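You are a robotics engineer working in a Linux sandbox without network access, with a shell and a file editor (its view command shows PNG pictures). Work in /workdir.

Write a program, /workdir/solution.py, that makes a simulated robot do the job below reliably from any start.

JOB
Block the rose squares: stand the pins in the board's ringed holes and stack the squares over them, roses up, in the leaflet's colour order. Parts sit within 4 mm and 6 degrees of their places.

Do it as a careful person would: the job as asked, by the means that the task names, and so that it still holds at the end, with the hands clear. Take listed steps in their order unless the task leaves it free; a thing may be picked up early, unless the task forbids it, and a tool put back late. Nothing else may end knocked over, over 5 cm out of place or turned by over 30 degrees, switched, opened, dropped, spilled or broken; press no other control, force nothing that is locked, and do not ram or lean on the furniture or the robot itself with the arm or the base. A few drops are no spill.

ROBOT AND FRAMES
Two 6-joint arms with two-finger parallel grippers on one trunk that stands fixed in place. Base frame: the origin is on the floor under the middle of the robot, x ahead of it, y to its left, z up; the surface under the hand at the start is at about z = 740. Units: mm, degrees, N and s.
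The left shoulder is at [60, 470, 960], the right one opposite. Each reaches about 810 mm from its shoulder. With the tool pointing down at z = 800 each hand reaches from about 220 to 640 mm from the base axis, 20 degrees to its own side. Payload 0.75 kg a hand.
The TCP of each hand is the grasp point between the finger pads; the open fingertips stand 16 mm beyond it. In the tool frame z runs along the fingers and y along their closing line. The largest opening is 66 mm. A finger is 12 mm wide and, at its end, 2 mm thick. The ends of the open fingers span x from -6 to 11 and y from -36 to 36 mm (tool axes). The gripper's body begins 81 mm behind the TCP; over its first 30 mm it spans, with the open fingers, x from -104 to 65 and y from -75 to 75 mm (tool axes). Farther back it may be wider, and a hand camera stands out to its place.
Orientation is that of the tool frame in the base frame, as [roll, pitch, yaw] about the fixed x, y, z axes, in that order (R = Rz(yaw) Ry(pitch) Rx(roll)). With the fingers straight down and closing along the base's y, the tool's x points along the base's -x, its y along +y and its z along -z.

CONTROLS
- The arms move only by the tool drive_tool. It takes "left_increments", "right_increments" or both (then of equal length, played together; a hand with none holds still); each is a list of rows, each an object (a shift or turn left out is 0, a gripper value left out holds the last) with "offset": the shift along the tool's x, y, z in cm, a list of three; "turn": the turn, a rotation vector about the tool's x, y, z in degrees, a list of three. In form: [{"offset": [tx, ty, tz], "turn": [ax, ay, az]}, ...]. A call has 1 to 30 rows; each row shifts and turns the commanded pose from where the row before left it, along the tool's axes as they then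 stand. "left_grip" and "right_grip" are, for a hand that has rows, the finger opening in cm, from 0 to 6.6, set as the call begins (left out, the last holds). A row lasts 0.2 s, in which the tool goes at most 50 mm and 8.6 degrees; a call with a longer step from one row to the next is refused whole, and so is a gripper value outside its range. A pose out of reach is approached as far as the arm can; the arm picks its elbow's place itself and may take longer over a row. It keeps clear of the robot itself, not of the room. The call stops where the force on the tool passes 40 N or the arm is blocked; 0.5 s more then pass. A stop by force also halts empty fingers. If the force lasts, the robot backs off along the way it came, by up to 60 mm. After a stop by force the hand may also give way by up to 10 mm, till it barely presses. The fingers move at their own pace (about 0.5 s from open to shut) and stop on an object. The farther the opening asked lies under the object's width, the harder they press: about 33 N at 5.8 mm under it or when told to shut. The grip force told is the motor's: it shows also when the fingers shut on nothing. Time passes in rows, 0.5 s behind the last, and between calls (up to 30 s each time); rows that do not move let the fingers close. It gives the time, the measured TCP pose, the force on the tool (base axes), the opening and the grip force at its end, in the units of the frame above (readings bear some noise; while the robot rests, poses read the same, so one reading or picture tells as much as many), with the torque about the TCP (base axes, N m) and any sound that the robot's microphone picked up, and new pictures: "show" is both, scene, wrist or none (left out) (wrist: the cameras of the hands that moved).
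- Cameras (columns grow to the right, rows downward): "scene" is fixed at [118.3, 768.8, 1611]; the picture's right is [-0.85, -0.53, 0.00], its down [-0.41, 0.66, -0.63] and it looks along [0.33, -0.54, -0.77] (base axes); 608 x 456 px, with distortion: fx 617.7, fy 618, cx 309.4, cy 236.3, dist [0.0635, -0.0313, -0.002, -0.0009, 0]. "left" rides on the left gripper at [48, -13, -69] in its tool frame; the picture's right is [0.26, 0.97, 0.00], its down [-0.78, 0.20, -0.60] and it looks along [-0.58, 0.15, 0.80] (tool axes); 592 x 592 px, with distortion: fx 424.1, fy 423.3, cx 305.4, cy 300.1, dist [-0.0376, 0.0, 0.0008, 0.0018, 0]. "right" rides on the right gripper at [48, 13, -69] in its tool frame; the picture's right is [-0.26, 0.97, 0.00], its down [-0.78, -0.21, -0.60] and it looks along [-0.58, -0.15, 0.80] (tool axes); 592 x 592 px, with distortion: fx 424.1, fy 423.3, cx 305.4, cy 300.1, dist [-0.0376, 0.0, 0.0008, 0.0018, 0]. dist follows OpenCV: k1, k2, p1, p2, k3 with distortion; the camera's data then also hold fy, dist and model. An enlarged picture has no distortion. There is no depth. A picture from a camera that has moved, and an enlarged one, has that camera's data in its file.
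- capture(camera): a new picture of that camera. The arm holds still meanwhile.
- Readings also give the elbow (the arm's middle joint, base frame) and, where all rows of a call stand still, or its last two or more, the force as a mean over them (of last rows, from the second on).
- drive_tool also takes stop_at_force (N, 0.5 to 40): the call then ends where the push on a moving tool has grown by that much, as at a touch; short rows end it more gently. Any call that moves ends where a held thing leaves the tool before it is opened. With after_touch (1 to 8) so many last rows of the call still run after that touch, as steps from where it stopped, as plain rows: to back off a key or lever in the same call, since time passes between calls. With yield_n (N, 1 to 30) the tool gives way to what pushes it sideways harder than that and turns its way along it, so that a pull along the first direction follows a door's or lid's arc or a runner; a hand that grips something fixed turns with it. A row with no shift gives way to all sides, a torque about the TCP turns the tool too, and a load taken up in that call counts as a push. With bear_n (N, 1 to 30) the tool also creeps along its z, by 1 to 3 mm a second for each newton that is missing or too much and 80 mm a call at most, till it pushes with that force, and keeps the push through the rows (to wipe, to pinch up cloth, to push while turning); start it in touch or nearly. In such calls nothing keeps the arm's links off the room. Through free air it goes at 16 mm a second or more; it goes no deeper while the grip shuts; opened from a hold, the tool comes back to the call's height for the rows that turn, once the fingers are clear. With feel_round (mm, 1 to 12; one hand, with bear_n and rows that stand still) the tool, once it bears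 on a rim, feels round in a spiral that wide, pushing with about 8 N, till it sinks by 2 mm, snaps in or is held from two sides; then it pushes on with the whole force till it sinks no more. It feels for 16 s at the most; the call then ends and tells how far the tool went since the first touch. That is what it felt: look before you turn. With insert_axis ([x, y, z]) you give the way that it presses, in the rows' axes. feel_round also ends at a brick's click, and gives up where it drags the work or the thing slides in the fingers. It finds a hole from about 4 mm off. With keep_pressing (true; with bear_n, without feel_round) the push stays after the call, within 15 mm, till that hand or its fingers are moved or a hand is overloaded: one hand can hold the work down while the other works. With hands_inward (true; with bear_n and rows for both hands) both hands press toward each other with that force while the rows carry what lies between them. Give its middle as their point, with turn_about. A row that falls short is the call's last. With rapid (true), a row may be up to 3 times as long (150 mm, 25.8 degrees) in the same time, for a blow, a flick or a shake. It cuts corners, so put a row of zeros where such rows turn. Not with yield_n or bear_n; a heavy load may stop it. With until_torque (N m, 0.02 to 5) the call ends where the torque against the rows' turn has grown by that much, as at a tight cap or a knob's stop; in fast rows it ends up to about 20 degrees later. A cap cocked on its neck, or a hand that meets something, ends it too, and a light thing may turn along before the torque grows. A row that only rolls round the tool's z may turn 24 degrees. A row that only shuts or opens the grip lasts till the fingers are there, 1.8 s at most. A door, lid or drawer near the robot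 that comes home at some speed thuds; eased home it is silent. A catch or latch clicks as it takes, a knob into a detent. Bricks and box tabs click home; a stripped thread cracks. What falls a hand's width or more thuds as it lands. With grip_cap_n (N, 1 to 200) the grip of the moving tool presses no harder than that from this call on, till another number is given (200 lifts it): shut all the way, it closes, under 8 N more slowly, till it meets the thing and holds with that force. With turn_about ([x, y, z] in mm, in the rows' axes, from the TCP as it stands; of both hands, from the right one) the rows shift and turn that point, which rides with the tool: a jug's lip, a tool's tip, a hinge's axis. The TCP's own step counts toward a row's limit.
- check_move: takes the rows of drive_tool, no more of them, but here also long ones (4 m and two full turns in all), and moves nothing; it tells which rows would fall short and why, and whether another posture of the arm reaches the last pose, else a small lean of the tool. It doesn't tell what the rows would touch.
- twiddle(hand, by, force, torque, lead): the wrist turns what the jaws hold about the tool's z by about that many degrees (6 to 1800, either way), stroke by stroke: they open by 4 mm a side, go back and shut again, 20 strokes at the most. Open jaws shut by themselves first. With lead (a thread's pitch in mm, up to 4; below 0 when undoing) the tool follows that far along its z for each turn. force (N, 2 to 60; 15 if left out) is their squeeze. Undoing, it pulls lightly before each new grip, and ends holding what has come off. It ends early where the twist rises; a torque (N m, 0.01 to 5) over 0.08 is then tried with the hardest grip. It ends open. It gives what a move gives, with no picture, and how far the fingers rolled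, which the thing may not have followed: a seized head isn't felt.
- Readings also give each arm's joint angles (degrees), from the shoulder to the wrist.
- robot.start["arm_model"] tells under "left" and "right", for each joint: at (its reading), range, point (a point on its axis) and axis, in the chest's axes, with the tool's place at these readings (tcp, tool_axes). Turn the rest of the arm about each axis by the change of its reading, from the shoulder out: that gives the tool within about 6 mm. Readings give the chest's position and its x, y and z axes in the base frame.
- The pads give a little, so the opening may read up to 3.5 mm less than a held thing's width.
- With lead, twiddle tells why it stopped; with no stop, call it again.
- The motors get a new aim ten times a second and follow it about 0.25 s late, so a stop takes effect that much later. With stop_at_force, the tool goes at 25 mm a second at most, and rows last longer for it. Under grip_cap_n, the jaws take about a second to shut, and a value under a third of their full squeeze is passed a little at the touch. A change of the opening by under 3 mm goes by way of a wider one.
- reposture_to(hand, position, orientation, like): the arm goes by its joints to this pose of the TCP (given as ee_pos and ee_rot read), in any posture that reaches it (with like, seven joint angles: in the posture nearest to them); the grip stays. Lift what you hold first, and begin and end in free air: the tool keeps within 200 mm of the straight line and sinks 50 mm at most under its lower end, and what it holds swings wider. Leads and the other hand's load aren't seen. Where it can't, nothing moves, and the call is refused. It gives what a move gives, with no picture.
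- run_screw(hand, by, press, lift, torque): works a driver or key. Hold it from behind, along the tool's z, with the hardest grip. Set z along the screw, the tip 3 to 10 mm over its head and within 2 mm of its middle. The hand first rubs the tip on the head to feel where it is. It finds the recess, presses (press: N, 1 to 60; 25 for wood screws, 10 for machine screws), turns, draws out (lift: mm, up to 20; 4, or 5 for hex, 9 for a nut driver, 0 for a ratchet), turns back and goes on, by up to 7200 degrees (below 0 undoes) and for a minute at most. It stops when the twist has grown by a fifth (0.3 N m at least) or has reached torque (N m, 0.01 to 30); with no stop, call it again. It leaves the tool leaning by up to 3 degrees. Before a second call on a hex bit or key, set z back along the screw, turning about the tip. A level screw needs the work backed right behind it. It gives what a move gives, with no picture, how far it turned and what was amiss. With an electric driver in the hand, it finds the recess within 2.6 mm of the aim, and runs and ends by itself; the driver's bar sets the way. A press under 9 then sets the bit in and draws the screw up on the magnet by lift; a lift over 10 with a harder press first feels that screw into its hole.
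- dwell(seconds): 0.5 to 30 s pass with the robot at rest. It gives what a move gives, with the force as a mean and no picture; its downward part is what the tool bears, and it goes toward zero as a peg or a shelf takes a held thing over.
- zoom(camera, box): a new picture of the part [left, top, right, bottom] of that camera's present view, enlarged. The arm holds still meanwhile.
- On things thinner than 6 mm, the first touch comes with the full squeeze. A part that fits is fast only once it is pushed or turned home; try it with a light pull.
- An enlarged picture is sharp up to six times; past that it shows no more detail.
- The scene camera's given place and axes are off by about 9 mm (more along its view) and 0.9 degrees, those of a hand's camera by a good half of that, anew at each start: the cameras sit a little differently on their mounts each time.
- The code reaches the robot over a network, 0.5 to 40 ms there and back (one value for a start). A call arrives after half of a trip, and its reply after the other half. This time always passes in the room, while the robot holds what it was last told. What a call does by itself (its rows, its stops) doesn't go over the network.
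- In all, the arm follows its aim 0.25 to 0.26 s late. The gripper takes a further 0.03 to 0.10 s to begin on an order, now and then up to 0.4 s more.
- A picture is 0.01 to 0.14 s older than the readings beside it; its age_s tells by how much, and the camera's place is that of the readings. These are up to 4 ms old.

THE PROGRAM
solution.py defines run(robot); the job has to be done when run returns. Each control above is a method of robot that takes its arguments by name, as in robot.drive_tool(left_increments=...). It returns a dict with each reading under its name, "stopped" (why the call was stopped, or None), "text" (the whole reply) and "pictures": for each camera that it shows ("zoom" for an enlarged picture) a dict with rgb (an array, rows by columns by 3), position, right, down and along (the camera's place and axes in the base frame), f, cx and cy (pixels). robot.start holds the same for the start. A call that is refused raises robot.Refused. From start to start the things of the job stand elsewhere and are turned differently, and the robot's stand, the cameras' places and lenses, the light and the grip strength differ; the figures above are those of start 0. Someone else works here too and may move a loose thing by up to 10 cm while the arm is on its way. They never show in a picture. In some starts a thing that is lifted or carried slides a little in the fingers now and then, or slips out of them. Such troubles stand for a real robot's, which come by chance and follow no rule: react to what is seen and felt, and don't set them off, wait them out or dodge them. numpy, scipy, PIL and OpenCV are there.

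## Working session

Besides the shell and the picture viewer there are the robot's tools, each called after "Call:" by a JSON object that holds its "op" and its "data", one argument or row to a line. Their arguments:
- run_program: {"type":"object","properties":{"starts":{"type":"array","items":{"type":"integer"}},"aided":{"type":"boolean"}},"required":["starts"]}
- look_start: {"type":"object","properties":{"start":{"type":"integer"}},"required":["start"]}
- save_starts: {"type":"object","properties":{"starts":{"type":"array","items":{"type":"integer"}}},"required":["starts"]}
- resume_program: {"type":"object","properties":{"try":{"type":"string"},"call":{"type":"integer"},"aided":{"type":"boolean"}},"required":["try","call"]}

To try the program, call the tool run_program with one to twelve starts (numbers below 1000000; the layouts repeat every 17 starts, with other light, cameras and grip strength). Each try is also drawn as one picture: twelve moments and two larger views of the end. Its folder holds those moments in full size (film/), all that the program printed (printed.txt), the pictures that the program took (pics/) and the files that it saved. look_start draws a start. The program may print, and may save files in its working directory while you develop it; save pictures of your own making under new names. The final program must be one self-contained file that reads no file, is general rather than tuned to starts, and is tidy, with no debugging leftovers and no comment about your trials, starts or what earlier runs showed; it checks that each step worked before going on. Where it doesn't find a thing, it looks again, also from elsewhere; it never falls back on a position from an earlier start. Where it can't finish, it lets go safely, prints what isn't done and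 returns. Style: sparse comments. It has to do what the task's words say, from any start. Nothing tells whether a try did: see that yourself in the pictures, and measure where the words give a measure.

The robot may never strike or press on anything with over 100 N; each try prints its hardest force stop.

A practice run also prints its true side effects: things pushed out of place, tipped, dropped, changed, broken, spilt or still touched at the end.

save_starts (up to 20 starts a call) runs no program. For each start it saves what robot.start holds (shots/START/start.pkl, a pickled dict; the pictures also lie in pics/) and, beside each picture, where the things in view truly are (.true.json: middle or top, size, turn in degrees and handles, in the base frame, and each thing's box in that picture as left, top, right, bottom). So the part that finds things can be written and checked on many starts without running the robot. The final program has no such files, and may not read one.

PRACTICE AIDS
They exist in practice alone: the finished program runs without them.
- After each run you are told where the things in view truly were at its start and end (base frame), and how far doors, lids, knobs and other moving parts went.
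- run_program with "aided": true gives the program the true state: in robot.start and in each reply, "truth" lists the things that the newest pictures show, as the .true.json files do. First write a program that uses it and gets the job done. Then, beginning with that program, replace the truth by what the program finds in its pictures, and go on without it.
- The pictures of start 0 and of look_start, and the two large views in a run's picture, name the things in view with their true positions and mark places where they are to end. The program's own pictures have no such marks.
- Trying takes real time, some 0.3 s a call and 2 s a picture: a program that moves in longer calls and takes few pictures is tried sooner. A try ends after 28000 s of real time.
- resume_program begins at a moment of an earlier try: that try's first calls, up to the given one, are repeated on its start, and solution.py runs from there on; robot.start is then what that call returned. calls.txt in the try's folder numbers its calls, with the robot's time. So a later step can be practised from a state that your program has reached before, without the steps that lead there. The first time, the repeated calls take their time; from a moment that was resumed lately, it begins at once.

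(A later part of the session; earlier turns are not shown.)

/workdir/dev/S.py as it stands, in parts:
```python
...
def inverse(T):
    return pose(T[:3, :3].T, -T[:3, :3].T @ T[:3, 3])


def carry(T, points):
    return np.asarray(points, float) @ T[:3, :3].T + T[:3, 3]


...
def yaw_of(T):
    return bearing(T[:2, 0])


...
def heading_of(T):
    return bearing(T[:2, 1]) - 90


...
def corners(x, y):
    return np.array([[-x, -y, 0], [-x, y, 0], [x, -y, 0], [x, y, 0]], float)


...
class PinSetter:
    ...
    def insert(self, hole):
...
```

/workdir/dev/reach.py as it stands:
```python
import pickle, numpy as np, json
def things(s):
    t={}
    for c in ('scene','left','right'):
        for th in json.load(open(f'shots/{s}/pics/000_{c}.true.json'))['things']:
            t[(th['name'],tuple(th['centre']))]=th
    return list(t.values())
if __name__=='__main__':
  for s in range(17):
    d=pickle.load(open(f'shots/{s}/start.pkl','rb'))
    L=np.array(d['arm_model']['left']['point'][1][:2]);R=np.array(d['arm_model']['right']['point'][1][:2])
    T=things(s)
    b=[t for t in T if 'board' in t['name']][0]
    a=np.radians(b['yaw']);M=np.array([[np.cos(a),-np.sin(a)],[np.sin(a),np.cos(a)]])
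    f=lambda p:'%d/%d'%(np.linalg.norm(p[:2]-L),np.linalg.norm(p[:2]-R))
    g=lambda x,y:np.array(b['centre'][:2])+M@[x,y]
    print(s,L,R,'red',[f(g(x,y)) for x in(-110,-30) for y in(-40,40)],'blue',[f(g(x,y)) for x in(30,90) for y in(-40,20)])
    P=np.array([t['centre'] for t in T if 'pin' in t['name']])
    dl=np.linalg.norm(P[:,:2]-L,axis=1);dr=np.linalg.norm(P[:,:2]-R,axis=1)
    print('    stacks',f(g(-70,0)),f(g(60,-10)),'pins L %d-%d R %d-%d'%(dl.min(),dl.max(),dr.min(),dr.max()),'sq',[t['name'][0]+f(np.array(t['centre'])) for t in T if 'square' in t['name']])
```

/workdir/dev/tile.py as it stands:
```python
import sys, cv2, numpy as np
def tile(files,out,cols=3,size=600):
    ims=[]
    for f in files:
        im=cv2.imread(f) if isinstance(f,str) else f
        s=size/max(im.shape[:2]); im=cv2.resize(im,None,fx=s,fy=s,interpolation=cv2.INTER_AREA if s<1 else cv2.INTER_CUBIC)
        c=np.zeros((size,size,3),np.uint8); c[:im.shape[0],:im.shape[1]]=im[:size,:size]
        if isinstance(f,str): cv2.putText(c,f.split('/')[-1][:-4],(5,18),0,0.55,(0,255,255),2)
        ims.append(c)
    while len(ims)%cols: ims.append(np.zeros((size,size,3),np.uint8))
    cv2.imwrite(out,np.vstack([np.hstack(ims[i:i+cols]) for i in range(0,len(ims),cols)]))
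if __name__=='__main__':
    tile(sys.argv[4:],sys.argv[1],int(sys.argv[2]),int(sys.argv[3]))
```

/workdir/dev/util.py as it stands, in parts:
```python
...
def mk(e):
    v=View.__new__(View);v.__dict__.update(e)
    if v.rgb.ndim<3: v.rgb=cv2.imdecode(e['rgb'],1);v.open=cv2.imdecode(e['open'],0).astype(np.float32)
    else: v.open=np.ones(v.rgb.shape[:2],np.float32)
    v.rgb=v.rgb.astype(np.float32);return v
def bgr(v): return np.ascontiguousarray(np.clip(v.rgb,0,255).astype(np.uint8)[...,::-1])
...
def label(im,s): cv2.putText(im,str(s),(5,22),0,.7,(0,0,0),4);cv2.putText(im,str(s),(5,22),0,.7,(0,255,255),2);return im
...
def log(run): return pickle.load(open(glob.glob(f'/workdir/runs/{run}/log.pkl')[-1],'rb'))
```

```bash
cd /workdir && cat src/g_job.py src/h_pins.py
```

```text
# ---------------------------------------------------------------- the workplace

ON_TABLE = (10, 10, 2, 0.5, 0.5, 10)
STANDS = {"left": [(330, 0, 0), (260, 0, -40), (260, 0, 40), (220, 30, 0), (200, 5, 0), (220, 20, 35), (220, 20, -35)],
          "right": [(380, 0, 0), (330, 0, -30), (330, 0, 30), (300, 35, 0), (420, 20, 0)]}


class Bench:
    """The arms and what is known of the things on the table, in the left arm's frame."""

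    def __init__(self, robot):
        self.left, self.right = Arm(robot, "left"), Arm(robot, "right")
        self.scene, self.scene_fix = Camera(robot, "scene"), np.eye(4)
        self.board, self.holder, self.squares = make_board(), make_holder(), leaflet_order()
        self.stocked, self.standing = list(SLOTS), []

    def park(self, arm):
        point = arm.shoulder + [110, -300 * np.sign(arm.shoulder[1]), 60]
        q = arm.posture(hand_at(point, arm.radial(point), 0, TCP))
        if abs(q - arm.q).max() > 6:
            arm.travel(q)

    def overview(self, at=None):
        self.park(self.right)
        self.park(self.left)
        place = self.scene_fix @ self.scene.first.pose
        box = None if at is None else self.scene.box(self.scene.first.project(carry(inverse(place), at)), 30)
        view = self.scene.shoot(box)
        view.pose = place
        return view

    def survey(self, things):
        view = self.overview()
        for thing in things:
            score, T = thing.spot(view, (480, 80), (300, 600))
            thing.pose = T if score > 0.2 else None

    def calibrate(self, arm, board):
        sightings, views = [], []
        for distance, tilt, swerve in STANDS[arm.side]:
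            q = arm.vantage(carry(board, DECK * UP), distance, tilt, swerve)
            if q is None:
                continue
            arm.swing(q)
            views.append(arm.look())
            found = self.find_board(views[-1], board)
            if found:
                sightings.append((views[-1], *found[1:]))
                board, _ = arm.calibrate(sightings, found[0])
        if len(sightings) < 3:
            return None
        board, error = arm.calibrate(sightings, board, fingertips(views))
        return board if error < 1.5 else None

    def find_board(self, view, guess):
        found = track_board(view, guess)
        if found and rings_seen(view, found[0]) >= 3:
            return found
        return find_bare_board(view, self.board, guess) or find_bare_board(
            view, self.board, self.board.spot(view, guess[:3, 3], (260, 260))[1])

    def prepare(self):
        self.survey([self.board])
        self.board.pose = self.calibrate(self.left, self.board.pose)
        self.park(self.left)
        self.right.align(self.calibrate(self.right, self.board.pose), self.board.pose)
        found = self.find_board(self.overview(carry(self.board.pose, HOLES)), self.board.pose)
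        if found:
            self.scene_fix = self.board.pose @ inverse(found[0])
        self.survey([self.holder] + self.squares)
        prints = [carry(thing.pose, corners(*thing.half)) for thing in [self.board, self.holder] + self.squares
                  if thing.pose is not None]
        self.ground = cv2.convexHull(np.vstack(prints)[:, :2].astype(np.float32))

    def sight(self, arm, thing, distance=210):
        self.park(self.right if arm is self.left else self.left)
        arm.travel(arm.vantage(carry(thing.pose, thing.thickness * UP), distance))
        if arm.width < OPEN - 5:
            arm.grip(OPEN)
        view = arm.look()
        score, T = thing.spot(view, thing.pose[:3, 3], thing.half + 130)
        T = thing.fit(view, T, ON_TABLE, (8, 4, 2)) if score > 0.25 else None
        if T is not None:
            thing.pose = levelled(T)
        return T is not None

    def follow_board(self, view):
        found = trim_board(view, self.board.pose)
        if found is not None:
            self.board.pose = found
        return found is not None

    def pin_tops(self):
        return list(carry(self.holder.pose, np.reshape(self.stocked, (-1, 3)) + STANDING * UP)) + list(
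            carry(self.board.pose, np.reshape(self.standing, (-1, 3)) + STANDING * UP))


# ---------------------------------------------------------------- the pins

PIN_PAD = np.array([2.5, 0, 8.0])
PIN_OPENING = 20.0
SWERVES = (0, -10, 10, -20, 20, -30, 30, -45, 45)
TRIES = np.array([[0, 0, 0], [0, 0, 0], [1, 0, 0], [-1, 0, 0], [0, 1, 0], [0, -1, 0], [0, 0, 0], [0, 0, 0]])


class PinSetter:
    def __init__(self, bench):
        self.bench, self.arm = bench, bench.left
        self.shell, self.excess = hand_shell("left", PIN_OPENING), 0.0

    def best_hand(self, point, tilt, pins):
        """The easiest pose of the hand at a point among upright pins, with its merit."""
        best = (-np.inf, None)
        for swerve in SWERVES:
            T = hand_at(point, self.arm.radial(point) + swerve, tilt, PIN_PAD)
            strain = max(self.arm.strain(T), self.arm.strain(shifted(T, 85 * UP)))
            if 9 - strain > best[0]:
                gap = clearance(carry(T, self.shell), pins, [self.bench.board, self.bench.holder])
                best = max(best, (min(gap, 9, 3 * gap - 8) - strain, T), key=lambda option: option[0])
        return best

    def plan(self, hole):
        """Choose a pin, the hand's tilt and how far above the pin's foot to hold it."""
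        bench, options = self.bench, []
        tops, mouth = bench.pin_tops(), carry(bench.board.pose, hole)
        nearest = sorted(range(len(bench.stocked)), key=lambda i: norm(tops[i] - self.arm.shoulder))[:3]
        for tilt in range(20, 62, 4):
            length = min(73, 41 / np.sin(np.radians(tilt)))
            merit = self.best_hand(mouth + (length - HOLE_DEPTH) * UP, tilt, tops)[0]
            for rank, i in enumerate(nearest if merit > -20 else []):
                other, T = self.best_hand(tops[i] - (PIN_LENGTH - length) * UP, tilt, tops[:i] + tops[i + 1:])
                options.append((merit + other - tilt / 12 - rank, i, tilt, length, T))
        return max(options, key=lambda option: option[0])[1:]

    def pick(self, hole):
        arm, bench = self.arm, self.bench
        if not bench.sight(arm, bench.holder):
            raise Trouble("the pin block was not found")
        i, tilt, length, T = self.plan(hole)
        foot = carry(bench.holder.pose, bench.stocked[i] - HOLE_DEPTH * UP)
        top = foot + PIN_LENGTH * UP
        arm.move(shifted(T, (PIN_LENGTH - length + 45) * UP), step=40)
        arm.settle(shifted(T, (PIN_LENGTH - length + 22) * UP), 2.0, grip=PIN_OPENING)
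        found = find_pin([arm.look()], top, foot + HOLE_DEPTH * UP, (9, 9))
        if found is None:
            return False
        # A pin drawn askew jams and lifts the block: take it as it leans, and stand it upright first.
        lean = np.degrees(np.cross(UP, found - top) @ T[:3, 1] / PIN_LENGTH)
        leaning = pose(p=foot) @ pose(turn(lean * T[:3, 1])) @ shifted(T, -foot)
        arm.move(shifted(T, found - top + (PIN_LENGTH - length + 6) * UP), step=12)
        arm.settle(leaning, 1.5, PIN_PAD, step=8)
        arm.grip(0)
        if arm.width < 2:
            return False
        self.length = carry(arm.tool, PIN_PAD)[2] - foot[2] + self.excess
        self.tip = PIN_PAD + self.length * np.array([np.sin(np.radians(tilt)), 0, np.cos(np.radians(tilt))])
        upright = arm.tool @ inverse(leaning) @ T
        arm.move(upright, step=3, free=False)
        arm.move(shifted(upright, 28 * UP), step=5, free=False)
        view = arm.look()
        stayed, lifted = (bench.holder.match(view, shifted(bench.holder.pose, z * UP)) for z in (0, 24))
        self.debug = stayed, lifted
        if lifted > max(stayed, 0.3):
            arm.move(upright, step=5, free=False)
            return False
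        bench.stocked.pop(i)
        arm.rise(75)
        return True

    def over(self, hole, height, aside=(0, 0, 0)):
        """The hand's pose with the held pin upright and its tip at a height over a hole."""
        down = self.tip - PIN_PAD
        return hand_at(carry(self.bench.board.pose, hole + aside) + height * UP, self.heading, bearing([down[2], down[0]]), self.tip)

    def measure(self, hole):
        """Find the hole and the pin's tip, the tip against two backgrounds."""
        arm, views = self.arm, []
        for height in (48, 32):
            arm.settle(self.over(hole, height), 2.5, self.tip, loose=True)
            views.append(arm.look())
            self.bench.follow_board(views[-1])
        views[0].pose, pad = views[1].pose, carry(arm.tool, PIN_PAD)
        found = find_pin(views, carry(arm.tool, self.tip), pad, (3, 12))
        if found is None:
            raise Trouble("the pin's tip was not seen")
        self.tip = carry(inverse(arm.tool), found)

    def insert(self, hole):
        arm, bench = self.arm, self.bench
        down = self.tip - PIN_PAD
        grasp = carry(bench.board.pose, hole) + (self.length - HOLE_DEPTH) * UP
        self.heading = heading_of(self.best_hand(grasp, bearing([down[2], down[0]]), bench.pin_tops())[1])
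        arm.move(self.over(hole, STANDING + 15), step=35, about=self.tip, loose=True)
        for aside in 1.3 * TRIES:
            self.measure(hole)
            arm.settle(self.over(hole, 5), 1.5, self.tip, loose=True)
            bench.follow_board(arm.look())
            arm.settle(self.over(hole, 4, aside), 1.0, self.tip, loose=True)
            for goal in (7, 13, 19):
                arm.move(self.over(hole, -goal, aside * (goal < 10)), step=3, about=self.tip, loose=True, free=False)
                depth = (carry(bench.board.pose, hole) - carry(arm.tool, self.tip))[2]
                if depth < goal - 4.5:
                    break
            if depth > 11:
                arm.grip(PIN_OPENING)
                bench.standing.append(hole)
                arm.move(self.over(hole, 16), step=12, about=self.tip, loose=True)
                return self.stands(arm.look(), hole)
            self.tip = PIN_PAD + (self.tip - PIN_PAD) * (1 - depth / self.length)
            self.length -= depth
            arm.move(self.over(hole, 12), step=6, about=self.tip, loose=True)
        return False

    def stands(self, view, hole):
        mouth = carry(self.bench.board.pose, hole)
        return find_pin([view], mouth + STANDING * UP, mouth, (4, 4)) is not None
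```

```bash
cd /workdir && cat src/i_squares.py dev/x_common.py dev/x7.py
```

```text
# ---------------------------------------------------------------- the squares

ROSE_PAD = np.array([2.5, 0, 11.5])
ROSE_GRIP, ROSE_TOP = 10.5, 15.0
TAKE_OPENING, LEAVE_OPENING = 56.0, 46.0
IN_HAND = (4, 3, 2, 4, 4, 6)


class Stacker:
    def __init__(self, bench):
        self.bench, self.stacks = bench, {"large": [], "small": []}
        self.shell = hand_shell("left", LEAVE_OPENING)
        self.open_shells = {side: hand_shell(side, TAKE_OPENING) for side in ("left", "right")}

    def seat(self, square):
        """Where a square is to lie."""
        return self.bench.board.pose @ pose(p=RINGS[square.size].mean(0) + ROSE_TOP * len(self.stacks[square.size]) * UP)

    def placings(self, square):
        """Ways for the left hand to thread a square: cost, tilt, heading and how far it has to be let fall."""
        arm, rose, ways = self.bench.left, carry(self.seat(square), ROSE_GRIP * UP), []
        for tilt, swerve in itertools.product(range(15, 46, 5), range(-48, 49, 8)):
            heading = arm.radial(rose) + swerve
            T = hand_at(rose, heading, tilt, ROSE_PAD)
            strain = max(arm.strain(T), arm.strain(shifted(T, 80 * UP)))
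            if strain < np.inf:
                fall = max(0, -headroom(carry(T, self.shell), self.bench.pin_tops(), 4))
                if rose[2] - ROSE_GRIP + fall < PIN_TOP - 14:
                    ways.append((strain + fall / 4 + abs(tilt - 25) / 10, tilt, heading, fall))
        return sorted(ways)

    def taking(self, arm, T, tilt, headings):
        """The easiest of some headings for the hand at the rose of a square lying at T: cost and pose."""
        bench, rose, best = self.bench, carry(T, ROSE_GRIP * UP), (np.inf, None)
        for heading in headings:
            hand = hand_at(rose, heading, tilt, ROSE_PAD)
            if abs(wrap(heading - arm.radial(rose))) > 65:
                continue
            cost = max(arm.strain(hand), arm.strain(shifted(hand, 100 * UP)))
            if cost < best[0]:
                gap = clearance(carry(hand, self.open_shells[arm.side]), bench.pin_tops(), [bench.board, bench.holder])
                cost += max(0, 10 - gap) if gap > 3 else np.inf
                best = min(best, (cost, hand), key=lambda option: option[0])
        return best

    def plan(self, T, ways):
        """The best way to take a square from T straight to its pins: cost, the hand's pose there, and the way."""
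        best = (np.inf, None, None)
        for way in ways:
            if way[0] < best[0]:
                heading = way[2] - yaw_of(self.bench.board.pose) + yaw_of(T)
                cost, hand = self.taking(self.bench.left, T, way[1], heading + np.arange(0, 360, 90))
                best = min(best, (cost + way[0], hand, way), key=lambda option: option[0])
        return best

    def passing(self, arm, T, goal):
        """The best way to move a square over the table: cost, and the hand's poses at both ends."""
        best = (np.inf, None, None)
        for tilt, swerve in itertools.product(range(20, 46, 5), (0, -15, 15, -30, 30, -45, 45)):
            heading = arm.radial(goal[:3, 3]) + swerve
            cost, there = self.taking(arm, goal, tilt, [heading])
            if cost + tilt / 10 < best[0]:
                more, here = self.taking(arm, T, tilt, heading - yaw_of(goal) + yaw_of(T) + np.arange(0, 360, 90))
                best = min(best, (cost + more + tilt / 10, here, there), key=lambda option: option[0])
        return best

    def loose(self):
        placed = sum(self.stacks.values(), [])
        return [square for square in self.bench.squares if square not in placed and square.pose is not None]

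    def places(self, arm, square, reserved=None):
        """Places on the table for a square, near the left arm if may be, with the squares that lie in the way."""
        bench, found = self.bench, []
        grid = np.mgrid[200:bench.board.pose[0, 3]:10, -400:600:10].reshape(2, -1).T
        grid = grid[[cv2.pointPolygonTest(bench.ground, point.tolist(), True) > square.half[0] - 8 for point in grid]]
        own, left = (norm(grid - each.shoulder[:2], 1) for each in (arm, bench.left))
        effort = np.maximum(own - 600, 0) / 10 + np.maximum(left - 580, 0) / 8 + norm(grid - square.pose[:2, 3], 1) / 150
        others = [other for other in self.loose() if other is not square]
        for yaw in range(0, 90, 15):
            gap = np.min([thing.gaps(square.half, grid, yaw) for thing in (bench.board, bench.holder, reserved) if thing], 0)
            gaps = np.array([other.gaps(square.half, grid, yaw) for other in others]).reshape(len(others), len(grid))
            blocked = gaps < 8
            gap = np.minimum(gap, np.where(blocked, 20, gaps).min(0, initial=20))
            cost = effort + (20 - gap) / 3 + 12 * blocked.sum(0)
            fit = (gap > 8) & (own > 280) & (own < 720) & (blocked.sum(0) == 0 if reserved else left < 700)
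            found += [(cost[i], flat_pose(*grid[i], TABLE, yaw), list(itertools.compress(others, blocked[:, i])))
                      for i in np.nonzero(fit)[0]]
        return sorted(found, key=lambda option: option[0])

    def relay_plan(self, square, ways, reserved=None):
        """Which arm is to move a square, where to, and what lies in the way there; None if there is no way."""
        best = (np.inf, None)
        for arm in (self.bench.left, self.bench.right):
            if norm((square.pose[:3, 3] - arm.shoulder)[:2]) > 735:
                continue
            for cost, goal, blockers in self.places(arm, square, reserved)[:60:2]:
                cost += min(self.plan(goal, ways)[0] - ways[0][0], 20 if reserved else np.inf)
                if cost < best[0]:
                    cost += self.passing(arm, square.pose, goal)[0]
                    best = min(best, (cost, (arm, goal, blockers)), key=lambda option: option[0])
        return best[1]

    def bring_near(self, square, ways):
        plan = self.relay_plan(square, ways)
        if plan is None:
            raise Trouble(f"there is no way to bring the {square.name} square within reach")
        arm, goal, blockers = plan
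        if blockers:
            reserved = Slab("place", square.half, 0, None, None)
            reserved.pose, square = goal, blockers[0]
            plan = self.relay_plan(square, self.placings(square), reserved)
            if plan is None:
                raise Trouble(f"there is no room to lay the {square.name} square aside")
            arm, goal, _ = plan
        self.shift(arm, square, goal)

    def shift(self, arm, square, goal):
        if not self.bench.sight(arm, square):
            raise Trouble(f"the {square.name} square was not found")
        _, here, there = self.passing(arm, square.pose, goal)
        if here is None:
            raise Trouble(f"the {square.name} square is out of reach")
        self.take(arm, square, here)
        self.lay_down(arm, square, there @ inverse(here) @ square.pose)

    def lay_down(self, arm, square, goal):
        arm.move(shifted(goal, (PIN_TOP + 22 - TABLE) * UP) @ inverse(self.held), step=35)
        self.check_hold(arm, square)
        goal = flat_pose(*goal[:2, 3], TABLE, yaw_of(goal))
        arm.settle(shifted(goal, 10 * UP) @ inverse(self.held), 2.0, self.held[:3, 3])
        arm.move(shifted(goal, -2 * UP) @ inverse(self.held), 4, self.held[:3, 3], free=False)
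        square.pose = levelled(arm.tool @ self.held)
        arm.grip(TAKE_OPENING)
        arm.rise(30, step=10)

    def take(self, arm, square, hand):
        arm.move(shifted(hand, max(PIN_TOP + 40, arm.tool[2, 3] - 20) * UP - hand[2, 3] * UP), step=40, grip=TAKE_OPENING)
        arm.settle(shifted(hand, 35 * UP), 2.0)
        found = square.fit(arm.look(), square.pose, ON_TABLE, (6, 3, 2))
        if found is None:
            raise Trouble(f"the {square.name} square is not where it was")
        hand, square.pose = levelled(found) @ inverse(square.pose) @ hand, levelled(found)
        arm.settle(shifted(hand, 6 * UP), 1.5, ROSE_PAD, step=12)
        arm.move(hand, 3, ROSE_PAD, free=False)
        arm.grip(0)
        self.held = inverse(arm.tool) @ square.pose
        self.check_hold(arm, square)
        arm.move(shifted(arm.tool, 12 * UP), step=6)
        arm.rise(PIN_TOP + 10 - square.pose[2, 3])

    def check_hold(self, arm, square):
        """Measure how the square sits in the fingers."""
        view = arm.look()
        found = square.fit(view, arm.tool @ self.held, IN_HAND) if arm.width > 25 else None
        if found is None:
            raise Trouble(f"the {square.name} square is not in the hand")
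        self.held = inverse(arm.tool) @ found

    def study(self, square, way):
        """With the empty hand, in the posture that will thread the square: find the board and how its pins lean."""
        arm, bench, (_, tilt, heading, _) = self.bench.left, self.bench, way
        bench.park(bench.right)
        middle = carry(bench.board.pose, RINGS[square.size].mean(0) + (STANDING + 55) * UP)
        other = heading - 40 * np.sign(wrap(heading - arm.radial(middle)) + 0.01)
        views = []
        for each in (other, heading):
            T = hand_at(middle - 50 * turn([0, 0, each])[:, 0], each, tilt, ROSE_PAD)
            if arm.posture(T) is None:
                continue
            arm.travel(arm.posture(T))
            if arm.width < OPEN - 5:
                arm.grip(OPEN)
            view = arm.look()
            if bench.follow_board(view):
                view.pose = inverse(bench.board.pose) @ view.pose
                views.append(view)
        if not views:
            raise Trouble("the board is not where it was")
        bare = 1 - ROSE_TOP * len(self.stacks[square.size]) / STANDING
        tops = [find_pin(views, hole + STANDING * UP, hole, (3.4, 3.4), bare) for hole in RINGS[square.size]]
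        self.debug = [None if t is None else (t - h)[:2].round(1).tolist() for t, h in zip(tops, RINGS[square.size])]
        leans = np.array([np.zeros(3) if top is None else top - hole for top, hole in zip(tops, RINGS[square.size])])
        return (leans.max(0) + leans.min(0)) / 2 * [1, 1, 0]

    def thread(self, square, way, lean):
        arm, bench, (_, _, heading, fall) = self.bench.left, self.bench, way
        quarter = 90 * round((heading + yaw_of(arm.tool @ self.held) - heading_of(arm.tool) - yaw_of(bench.board.pose)) / 90)

        def over(height, aside=0):
            centre = RINGS[square.size].mean(0) + height * UP + aside + lean * min(height / STANDING, 1)
            return bench.board.pose @ flat_pose(*centre, quarter) @ inverse(self.held)

        for aside in 1.8 * TRIES:
            arm.move(over(STANDING + 20), step=35)
            self.check_hold(arm, square)
            arm.settle(over(STANDING + 4, aside), 1.0, self.held[:3, 3])
            arm.move(over(STANDING - 13, aside), 3, self.held[:3, 3], free=False)
            self.check_hold(arm, square)
            now = inverse(bench.board.pose) @ arm.tool @ self.held
            if carry(now, corners(*square.half - 10))[:, 2].max() < DECK + STANDING - 5:
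                break
            arm.rise(20, step=6)
        else:
            raise Trouble(f"the {square.name} square did not go over its pins")
        rest = ROSE_TOP * len(self.stacks[square.size])
        arm.move(over(rest + max(fall, 1.5)), 5, self.held[:3, 3], free=False)
        arm.look()
        arm.grip(LEAVE_OPENING)
        arm.move(over(STANDING + 25), 10, self.held[:3, 3])
        square.pose = self.seat(square)
        self.stacks[square.size].append(square)

    def inspect(self, square):
        arm = self.bench.left
        arm.move(shifted(arm.tool, 20 * UP - 45 * turn([0, 0, heading_of(arm.tool)])[:, 0]), grip=OPEN)
        view = arm.look()
        found = square.fit(view, square.pose, (3, 3, 8, 5, 5, 3), (8, 4, 2))
        return None if found is None else inverse(square.pose) @ found

    def stack(self, square):
        arm, ways = self.bench.left, self.placings(square)
        for _ in range(4):
            cost, _, way = self.plan(square.pose, ways)
            if cost < ways[0][0] + 8:
                break
            self.bring_near(square, ways)
        lean = self.study(square, way)
        if not self.bench.sight(arm, square):
            raise Trouble(f"the {square.name} square was not found")
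        _, hand, _ = self.plan(square.pose, [way])
        if hand is None:
            raise Trouble(f"the {square.name} square is out of reach")
        self.take(arm, square, hand)
        self.thread(square, way, lean)
        return way, self.inspect(square)


import pickle
np.set_printoptions(precision=2,suppress=True,linewidth=200)
LOG=[];TRUTH={}
def keep(tag,view,**kw):
    d=dict(view.__dict__);d['rgb']=cv2.imencode('.png',np.clip(view.rgb,0,255).astype(np.uint8))[1];d['open']=cv2.imencode('.png',view.open.astype(np.uint8))[1]
    LOG.append(dict(d,tag=tag,**kw));return view
def save(): pickle.dump(LOG,open('log.pkl','wb'))
def truth(reply,name): return [t for t in reply.get('truth',[]) if name in t['name']]
def tell(t): return '%s %s yaw %s tilt %s z %s'%(t['name'][:9],[int(x) for x in t['centre']],t['yaw'],t['tilt'],t['foot_top_z'])
class Spy:
    def __init__(s,r): s.r=r;s.start=r.start;s.Refused=r.Refused;s.truth=[];s.last=None
    def __getattr__(s,k):
        def f(**kw):
            o=getattr(s.r,k)(**kw);s.last=o
            if o.get('truth'): s.truth=o['truth']
            if o.get('stopped'): print('  STOPPED',k,o['stopped'])
            return o
        return f
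def near(robot,name,p,r=60): return [tell(t) for t in robot.truth if name in t['name'] and norm(np.array(t['centre'][:2])-p[:2])<r]
_look=Arm.look
def look(self,*a,**k): return keep(TAG[0],_look(self,*a,**k),tool=self.tool,width=self.width,side=self.side,truth=SPY[0].truth,mount=self.mount,tip=getattr(P[0],'tip',None),board=B[0].board.pose,holder=B[0].holder.pose)
Arm.look=look;TAG=['cal'];SPY=[0];P=[0];B=[0]
_move=Arm.move
MOVES=[]
def move(self,T,step=25.0,about=TCP,**k):
    q0=self.q;r=_move(self,T,step,about,**k);e=carry(self.tool,about)-carry(T,about)
    MOVES.append(dict(q0=q0,q=self.q,T=T,about=about,e=e,cmd=self.command+self.offsets,trim=self.trim.copy(),k=k,F=SPY[0].last['left_ft_force']));return r
Arm.move=move
_fit=Slab.fit
def fit(self,view,guess,*a,**k):
    T=_fit(self,view,guess,*a,**k)
    if LOG and TAG[0]!='cal': LOG[-1].setdefault('fits',[]).append((self.name,guess,T,getattr(self,'support',None)))
    return T
Slab.fit=fit
_m=PinSetter.measure
def measure(self,hole):
    _m(self,hole);self.tries+=1
PinSetter.measure=measure
_sh=Stacker.shift
def shift(self,arm,q,goal):
    t=TAG[0];TAG[0]='s'+q.name;_sh(self,arm,q,goal);TAG[0]=t;print('  shift',arm.side,q.name,q.pose[:2,3].round(0))
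Stacker.shift=shift
def run(robot):
    robot=SPY[0]=Spy(robot);b=B[0]=Bench(robot)
    try:
        b.prepare();p=P[0]=PinSetter(b);o=''
        for k in RINGS:
            for hole in sorted(RINGS[k],key=lambda h:-norm(carry(b.board.pose,h)-b.left.shoulder)):
                TAG[0]='pick';p.tries=0;ok=p.pick(hole);TAG[0]='put';ok=ok and p.insert(hole);print(p.tries,end=' ')
                if not ok: print('pin failed',hole);return
        s=Stacker(b);print()
        for q in b.squares:
            TAG[0]=q.name;n=len(LOG);way,E=s.stack(q)
            print(q.name,np.round(way[1::2],0),s.debug,None if E is None else (E[:3,3].round(1).tolist(),round(lean_of(E[:3,2]))),[x[10:] for x in near(robot,'square',q.pose[:3,3],40)][-1:],n,len(LOG))
        b.park(b.left)
    finally: save();pickle.dump(MOVES,open('moves.pkl','wb'))
```

```bash
cd /workdir && cat dev/show.py dev/v9.py dev/util.py dev/tr.py dev/m1.py; ls runs/015_start0; python3 dev/v9.py 015_start4 "'teal'" 4 450; cp dev/t.png dev/t1.png
```

```text
from util import *
L=log(sys.argv[1])
if len(sys.argv)==2: print(' '.join('%d:%s'%(i,e['tag']) for i,e in enumerate(L)));sys.exit()
idx=eval(sys.argv[4])
if isinstance(idx,str): idx=[i for i,e in enumerate(L) if e['tag']==idx][:24]
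tile([label(bgr(mk(L[i])),'%d %s'%(i,L[i]['tag'])) for i in idx],'/workdir/dev/t.png',int(sys.argv[2]),int(sys.argv[3]))
from util import *
L=log(sys.argv[1]);ims=[];SQ={s.name:s for s in leaflet_order()}
idx=eval(sys.argv[2]);idx=[i for i,e in enumerate(L) if e['tag']==idx] if isinstance(idx,str) else idx
for i in idx:
    e=L[i];v=mk(e);im=bgr(v);dots(im,v.pixels(carry(e['board'],np.vstack(list(RINGS.values()))+[0,0,STANDING])),(0,0,255),2)
    o=''
    for name,g,T,sup in e.get('fits',[]):
        if name not in SQ: continue
        dots(im,v.pixels(carry(g if T is None else T,SQ[name].points+[0,0,3])),(0,255,0) if T is not None else (255,0,255))
        o+=' %s %s %s %s'%(None if T is None else (T[:3,3]-g[:3,3]).round(1),None if T is None else turn_of(T@inverse(g)).round(1),sup and list(map(int,sup[:2])),sup and sup[2].round(1))
    t=[(*map(int,t['centre']),t['yaw'],t['tilt']) for t in e['truth'] if 'square' in t['name'] and norm(t['centre'][:2]-e['tool'][:2,3])<40]
    print(i,o,t);ims.append(label(im,i))
tile(ims,'dev/t.png',int(sys.argv[3]),int(sys.argv[4]))
import pickle,sys,glob,time; sys.path.insert(0,'/workdir/dev')
from S import *
from reach import things
from tile import tile
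np.set_printoptions(precision=2,suppress=True,linewidth=200)
def mk(e):
    v=View.__new__(View);v.__dict__.update(e)
    if v.rgb.ndim<3: v.rgb=cv2.imdecode(e['rgb'],1);v.open=cv2.imdecode(e['open'],0).astype(np.float32)
    else: v.open=np.ones(v.rgb.shape[:2],np.float32)
    v.rgb=v.rgb.astype(np.float32);return v
def bgr(v): return np.ascontiguousarray(np.clip(v.rgb,0,255).astype(np.uint8)[...,::-1])
def dots(im,px,c=(0,255,0),r=1):
    for p in np.reshape(px,(-1,2)): cv2.circle(im,(int(np.clip(p[0],-1e4,1e4)*16),int(np.clip(p[1],-1e4,1e4)*16)),r*16,c,-1,cv2.LINE_AA,4)
    return im
def label(im,s): cv2.putText(im,str(s),(5,22),0,.7,(0,0,0),4);cv2.putText(im,str(s),(5,22),0,.7,(0,255,255),2);return im
class Fake:
    def __init__(s,n): s.start=pickle.load(open(f'/workdir/shots/{n%17}/start.pkl','rb'))
def log(run): return pickle.load(open(glob.glob(f'/workdir/runs/{run}/log.pkl')[-1],'rb'))
from util import *
L=log(sys.argv[1])
for i in eval(sys.argv[2]):
    print(i,L[i]['tag'],[(*map(int,t['centre']),t['tilt']) for t in L[i]['truth'] if sys.argv[3] in t['name'] and (len(sys.argv)<5 or eval(sys.argv[4]))])
from util import *
M=pickle.load(open(f'runs/{sys.argv[1]}/moves.pkl','rb'));A=Arm(Fake(0),'left')
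for i in eval(sys.argv[2]):
    m=M[i];print(i,(m['T'][:3,3]-A.forward(m['q0'])[:3,3]).round(0),'z%.0f'%m['T'][2,3],m['e'].round(1),m['F'],(m['q']-m['cmd']).round(1),m['k'].get('free',''))
calls.txt
film
film.png
log.pkl
moves.pkl
pics
printed.txt
solution.py
68  []
69  []
70  [ 1.6  0.2 -4.5] [-0.   0.3  4.1] [154, 168] [0.3 0.2 0.6 0.5 0.4 0.3] [(494, 411, 747, -86.0, 0)]
71  [-0.2 -0.5  1.3] [0.  0.  0.1] [94, 111] [0.6 0.3 0.5 0.4 0.4 0.4] [(494, 411, 747, -86.0, 0)]
72  [0.1 0.4 0.4] [ 0.1  0.4 -0.1] [54, 67] [0.9 0.9 0.6 1.3 0.9 1.3] [(494, 412, 748, -87.0, 0)]
73  [-0.1  0.1 -0.1] [-0.2  0.1  0.1] [53, 66] [0.9 0.9 0.6 1.4 1.  1.4] [(570, 249, 862, -84.0, 0)]
74  None None [38, 77] [0.9 1.3 1.4 2.9 2.8 1.5] [(572, 247, 828, -83.0, 11)]
```

View /workdir/dev/t1.png

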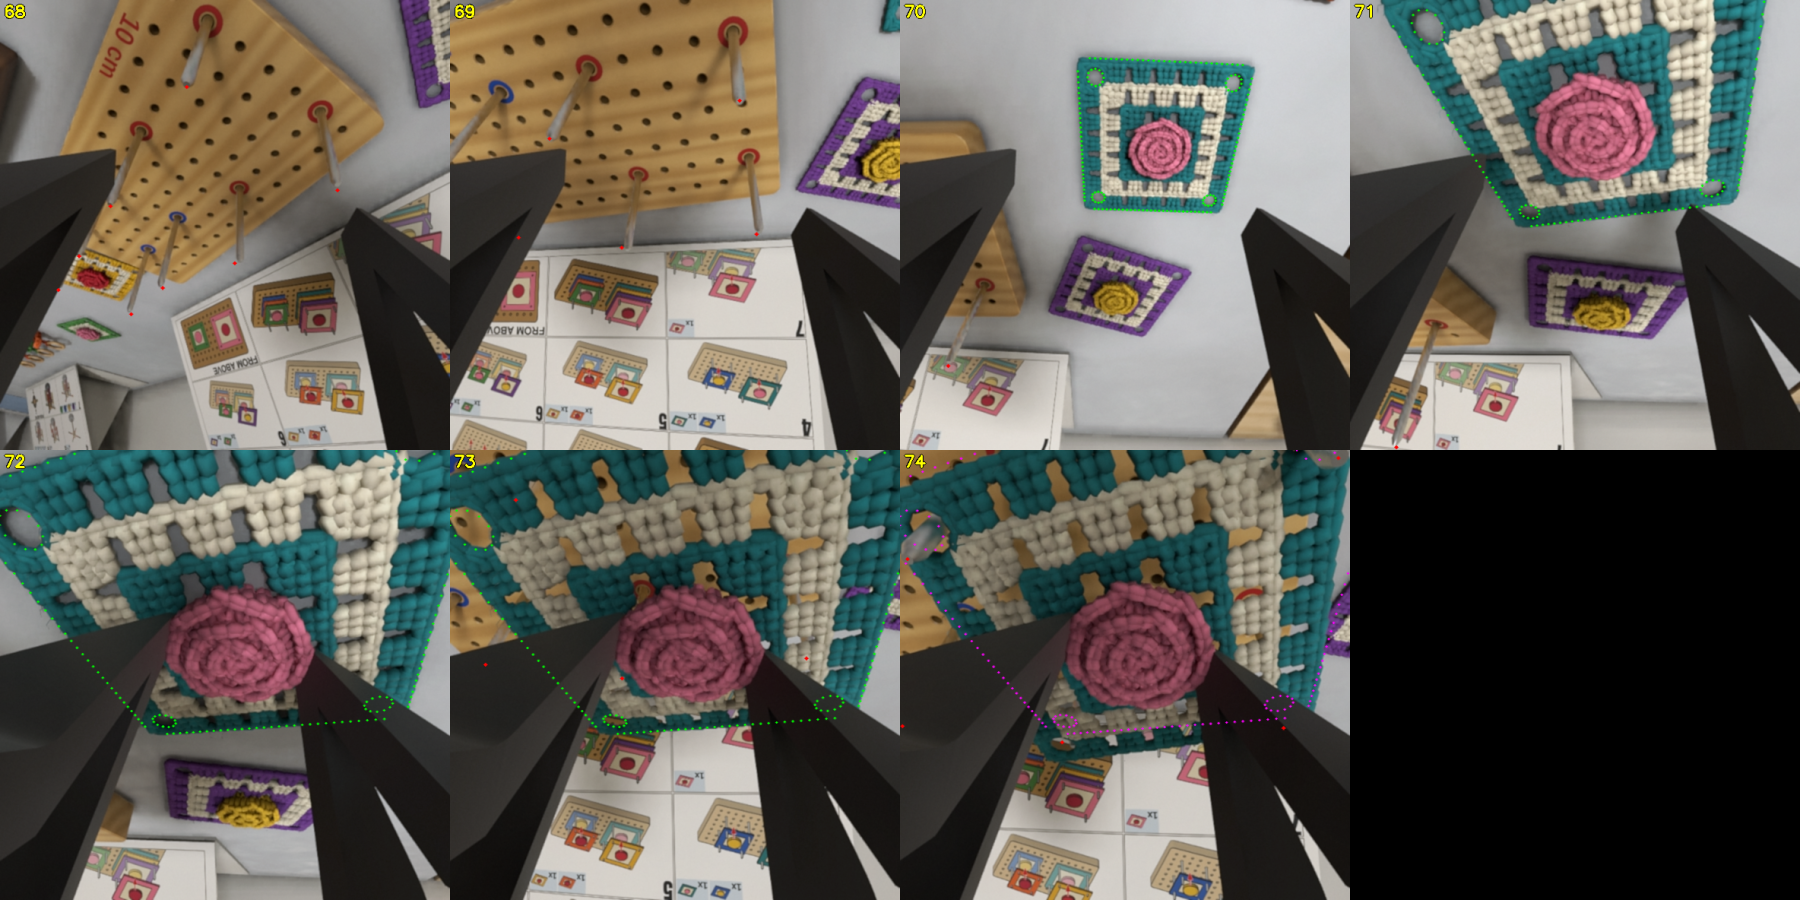

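```bash
cd /workdir && python3 - <<'E'
import sys;sys.path.insert(0,'dev')
from util import *
L=log('015_start4')
for i in (68,69,73,74):
    print(i)
    for t in L[i]['truth']:
        if ('pin' in t['name'] and t['centre'][2]>780 ) or 'board' in t['name'] or ('square' in t['name'] and t['centre'][2]>790): print('  ',{k:t[k] for k in t if k not in('box','boxes','pixels')})
    print(L[i]['board'][:3,3],yaw_of(L[i]['board']), L[i]['tool'][:3,3],heading_of(L[i]['tool']))
    for name,g,T,sup in L[i].get('fits',[]):
        if T is not None: print(T[:3,3],yaw_of(T),T[:3,2], carry(inverse(L[i]['board'])@T,corners(40,40)))
E
cat runs/015_start4/printed.txt | head -20
```

```text
68
   {'name': 'blocking board', 'centre': [582.0, 178.0, 752.0], 'size': [260.0, 160.0, 25.0], 'yaw': -84.0, 'tilt': 0, 'foot_top_z': [740.0, 765.0]}
   {'name': 'blocking pin', 'centre': [619.0, 213.0, 789.0], 'size': [5.0, 5.0, 85.0], 'yaw': -67.0, 'tilt': 3, 'foot_top_z': [747.0, 832.0]}
   {'name': 'blocking pin', 'centre': [609.0, 292.0, 790.0], 'size': [5.0, 5.0, 85.0], 'yaw': -61.0, 'tilt': 2, 'foot_top_z': [747.0, 832.0]}
   {'name': 'blocking pin', 'centre': [538.0, 203.0, 789.0], 'size': [5.0, 5.0, 85.0], 'yaw': -69.0, 'tilt': 0, 'foot_top_z': [747.0, 832.0]}
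   {'name': 'blocking pin', 'centre': [530.0, 283.0, 789.0], 'size': [5.0, 5.0, 85.0], 'yaw': -64.0, 'tilt': 0, 'foot_top_z': [747.0, 832.0]}
   {'name': 'blocking pin', 'centre': [610.0, 91.0, 790.0], 'size': [5.0, 5.0, 85.0], 'yaw': -75.0, 'tilt': 2, 'foot_top_z': [747.0, 832.0]}
   {'name': 'blocking pin', 'centre': [604.0, 150.0, 790.0], 'size': [5.0, 5.0, 85.0], 'yaw': -86.0, 'tilt': 1, 'foot_top_z': [747.0, 832.0]}
   {'name': 'blocking pin', 'centre': [551.0, 84.0, 789.0], 'size': [5.0, 5.0, 85.0], 'yaw': -80.0, 'tilt': 0, 'foot_top_z': [747.0, 832.0]}
   {'name': 'blocking pin', 'centre': [545.0, 144.0, 789.0], 'size': [5.0, 5.0, 85.0], 'yaw': -74.0, 'tilt': 0, 'foot_top_z': [747.0, 832.0]}
[584.27 187.24 738.87] -83.40418229567503 [551.32 301.85 895.33] -62.31021223425459
69
   {'name': 'blocking board', 'centre': [582.0, 178.0, 752.0], 'size': [260.0, 160.0, 25.0], 'yaw': -84.0, 'tilt': 0, 'foot_top_z': [740.0, 765.0]}
   {'name': 'blocking pin', 'centre': [619.0, 213.0, 789.0], 'size': [5.0, 5.0, 85.0], 'yaw': -67.0, 'tilt': 3, 'foot_top_z': [747.0, 832.0]}
   {'name': 'blocking pin', 'centre': [609.0, 292.0, 790.0], 'size': [5.0, 5.0, 85.0], 'yaw': -61.0, 'tilt': 2, 'foot_top_z': [747.0, 832.0]}
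   {'name': 'blocking pin', 'centre': [538.0, 203.0, 789.0], 'size': [5.0, 5.0, 85.0], 'yaw': -69.0, 'tilt': 0, 'foot_top_z': [747.0, 832.0]}
   {'name': 'blocking pin', 'centre': [530.0, 283.0, 789.0], 'size': [5.0, 5.0, 85.0], 'yaw': -64.0, 'tilt': 0, 'foot_top_z': [747.0, 832.0]}
   {'name': 'blocking pin', 'centre': [610.0, 91.0, 790.0], 'size': [5.0, 5.0, 85.0], 'yaw': -75.0, 'tilt': 2, 'foot_top_z': [747.0, 832.0]}
   {'name': 'blocking pin', 'centre': [604.0, 150.0, 790.0], 'size': [5.0, 5.0, 85.0], 'yaw': -86.0, 'tilt': 1, 'foot_top_z': [747.0, 832.0]}
   {'name': 'blocking pin', 'centre': [551.0, 84.0, 789.0], 'size': [5.0, 5.0, 85.0], 'yaw': -80.0, 'tilt': 0, 'foot_top_z': [747.0, 832.0]}
   {'name': 'blocking pin', 'centre': [545.0, 144.0, 789.0], 'size': [5.0, 5.0, 85.0], 'yaw': -74.0, 'tilt': 0, 'foot_top_z': [747.0, 832.0]}
[583.34 187.44 738.41] -83.59016676909212 [529.65 276.43 895.89] -22.7119697756022
73
   {'name': 'blocking board', 'centre': [582.0, 178.0, 752.0], 'size': [260.0, 160.0, 25.0], 'yaw': -84.0, 'tilt': 0, 'foot_top_z': [740.0, 765.0]}
   {'name': 'blocking pin', 'centre': [619.0, 213.0, 789.0], 'size': [5.0, 5.0, 85.0], 'yaw': -67.0, 'tilt': 3, 'foot_top_z': [747.0, 832.0]}
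   {'name': 'blocking pin', 'centre': [609.0, 292.0, 790.0], 'size': [5.0, 5.0, 85.0], 'yaw': -61.0, 'tilt': 2, 'foot_top_z': [747.0, 832.0]}
   {'name': 'blocking pin', 'centre': [538.0, 203.0, 789.0], 'size': [5.0, 5.0, 85.0], 'yaw': -69.0, 'tilt': 0, 'foot_top_z': [747.0, 832.0]}
   {'name': 'blocking pin', 'centre': [530.0, 283.0, 789.0], 'size': [5.0, 5.0, 85.0], 'yaw': -64.0, 'tilt': 0, 'foot_top_z': [747.0, 832.0]}
   {'name': 'large rose square', 'centre': [570.0, 249.0, 862.0], 'size': [100.0, 100.0, 15.0], 'yaw': -84.0, 'tilt': 0, 'foot_top_z': [854.0, 870.0]}
   {'name': 'blocking pin', 'centre': [610.0, 91.0, 790.0], 'size': [5.0, 5.0, 85.0], 'yaw': -75.0, 'tilt': 2, 'foot_top_z': [747.0, 832.0]}
   {'name': 'blocking pin', 'centre': [604.0, 150.0, 790.0], 'size': [5.0, 5.0, 85.0], 'yaw': -86.0, 'tilt': 1, 'foot_top_z': [747.0, 832.0]}
   {'name': 'blocking pin', 'centre': [551.0, 84.0, 789.0], 'size': [5.0, 5.0, 85.0], 'yaw': -80.0, 'tilt': 0, 'foot_top_z': [747.0, 832.0]}
   {'name': 'blocking pin', 'centre': [545.0, 144.0, 789.0], 'size': [5.0, 5.0, 85.0], 'yaw': -74.0, 'tilt': 0, 'foot_top_z': [747.0, 832.0]}
[583.64 187.4  738.32] -83.50435240305765 [571.62 259.11 875.45] -21.933322480773313
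[572.02 259.3  852.07] 6.808134074637218 [0. 0. 1.] [[ -32.54  -43.2   113.91]
 [-112.54  -43.64  113.85]
 [ -32.98   36.8   113.66]
 [-112.98   36.36  113.61]]
74
   {'name': 'blocking board', 'centre': [582.0, 178.0, 752.0], 'size': [260.0, 160.0, 25.0], 'yaw': -84.0, 'tilt': 0, 'foot_top_z': [740.0, 765.0]}
   {'name': 'blocking pin', 'centre': [620.0, 213.0, 789.0], 'size': [5.0, 5.0, 85.0], 'yaw': -68.0, 'tilt': 4, 'foot_top_z': [747.0, 832.0]}
   {'name': 'blocking pin', 'centre': [609.0, 292.0, 790.0], 'size': [5.0, 5.0, 85.0], 'yaw': -61.0, 'tilt': 2, 'foot_top_z': [747.0, 832.0]}
   {'name': 'blocking pin', 'centre': [538.0, 203.0, 789.0], 'size': [5.0, 5.0, 85.0], 'yaw': -69.0, 'tilt': 0, 'foot_top_z': [747.0, 832.0]}
   {'name': 'blocking pin', 'centre': [530.0, 283.0, 789.0], 'size': [5.0, 5.0, 85.0], 'yaw': -64.0, 'tilt': 0, 'foot_top_z': [747.0, 832.0]}
   {'name': 'large rose square', 'centre': [572.0, 247.0, 828.0], 'size': [100.0, 100.0, 15.0], 'yaw': -83.0, 'tilt': 11, 'foot_top_z': [809.0, 848.0]}
   {'name': 'blocking pin', 'centre': [610.0, 91.0, 790.0], 'size': [5.0, 5.0, 85.0], 'yaw': -75.0, 'tilt': 2, 'foot_top_z': [747.0, 832.0]}
   {'name': 'blocking pin', 'centre': [604.0, 150.0, 790.0], 'size': [5.0, 5.0, 85.0], 'yaw': -86.0, 'tilt': 1, 'foot_top_z': [747.0, 832.0]}
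   {'name': 'blocking pin', 'centre': [551.0, 84.0, 789.0], 'size': [5.0, 5.0, 85.0], 'yaw': -80.0, 'tilt': 0, 'foot_top_z': [747.0, 832.0]}
   {'name': 'blocking pin', 'centre': [545.0, 144.0, 789.0], 'size': [5.0, 5.0, 85.0], 'yaw': -74.0, 'tilt': 0, 'foot_top_z': [747.0, 832.0]}
[583.64 187.4  738.32] -83.50435240305765 [573.5  256.83 841.92] -22.33791885105971
1 1 1 1 1 1 1 1 
Traceback (most recent call last):
  File "solution.py", line 1302, in run
    TAG[0]=q.name;n=len(LOG);way,E=s.stack(q)
                                   ~~~~~~~^^^
  File "solution.py", line 1242, in stack
    self.thread(square, way, lean)
    ~~~~~~~~~~~^^^^^^^^^^^^^^^^^^^
  File "solution.py", line 1206, in thread
    self.check_hold(arm, square)
    ~~~~~~~~~~~~~~~^^^^^^^^^^^^^
  File "solution.py", line 1164, in check_hold
    raise Trouble(f"the {square.name} square is not in the hand")
<run_path>.Trouble: the teal square is not in the hand
```

```bash
cd /workdir && python3 dev/show.py 015_start0; python3 - <<'E'
import sys;sys.path.insert(0,'dev')
from util import *
L=log('015_start0');n=len(L)
tile([label(bgr(mk(L[i])),'%d %s'%(i,L[i]['tag'])) for i in range(n-3,n)],'/workdir/dev/t.png',3,592)
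for i in range(n-3,n): print(i,L[i]['width'],L[i]['tool'][:3,3])
E
```

```text
0:cal 1:cal 2:cal 3:cal 4:cal 5:cal 6:cal 7:cal 8:cal 9:cal 10:cal 11:cal 12:pick 13:pick 14:pick 15:put 16:put 17:put 18:put 19:pick 20:pick 21:pick 22:put 23:put 24:put 25:put 26:pick 27:pick 28:pick 29:put 30:put 31:put 32:put 33:pick 34:pick
32 19.7 [546.37 101.96 861.08]
33 65.5 [290.7  159.36 875.69]
34 19.5 [337.67 156.7  859.22]
```

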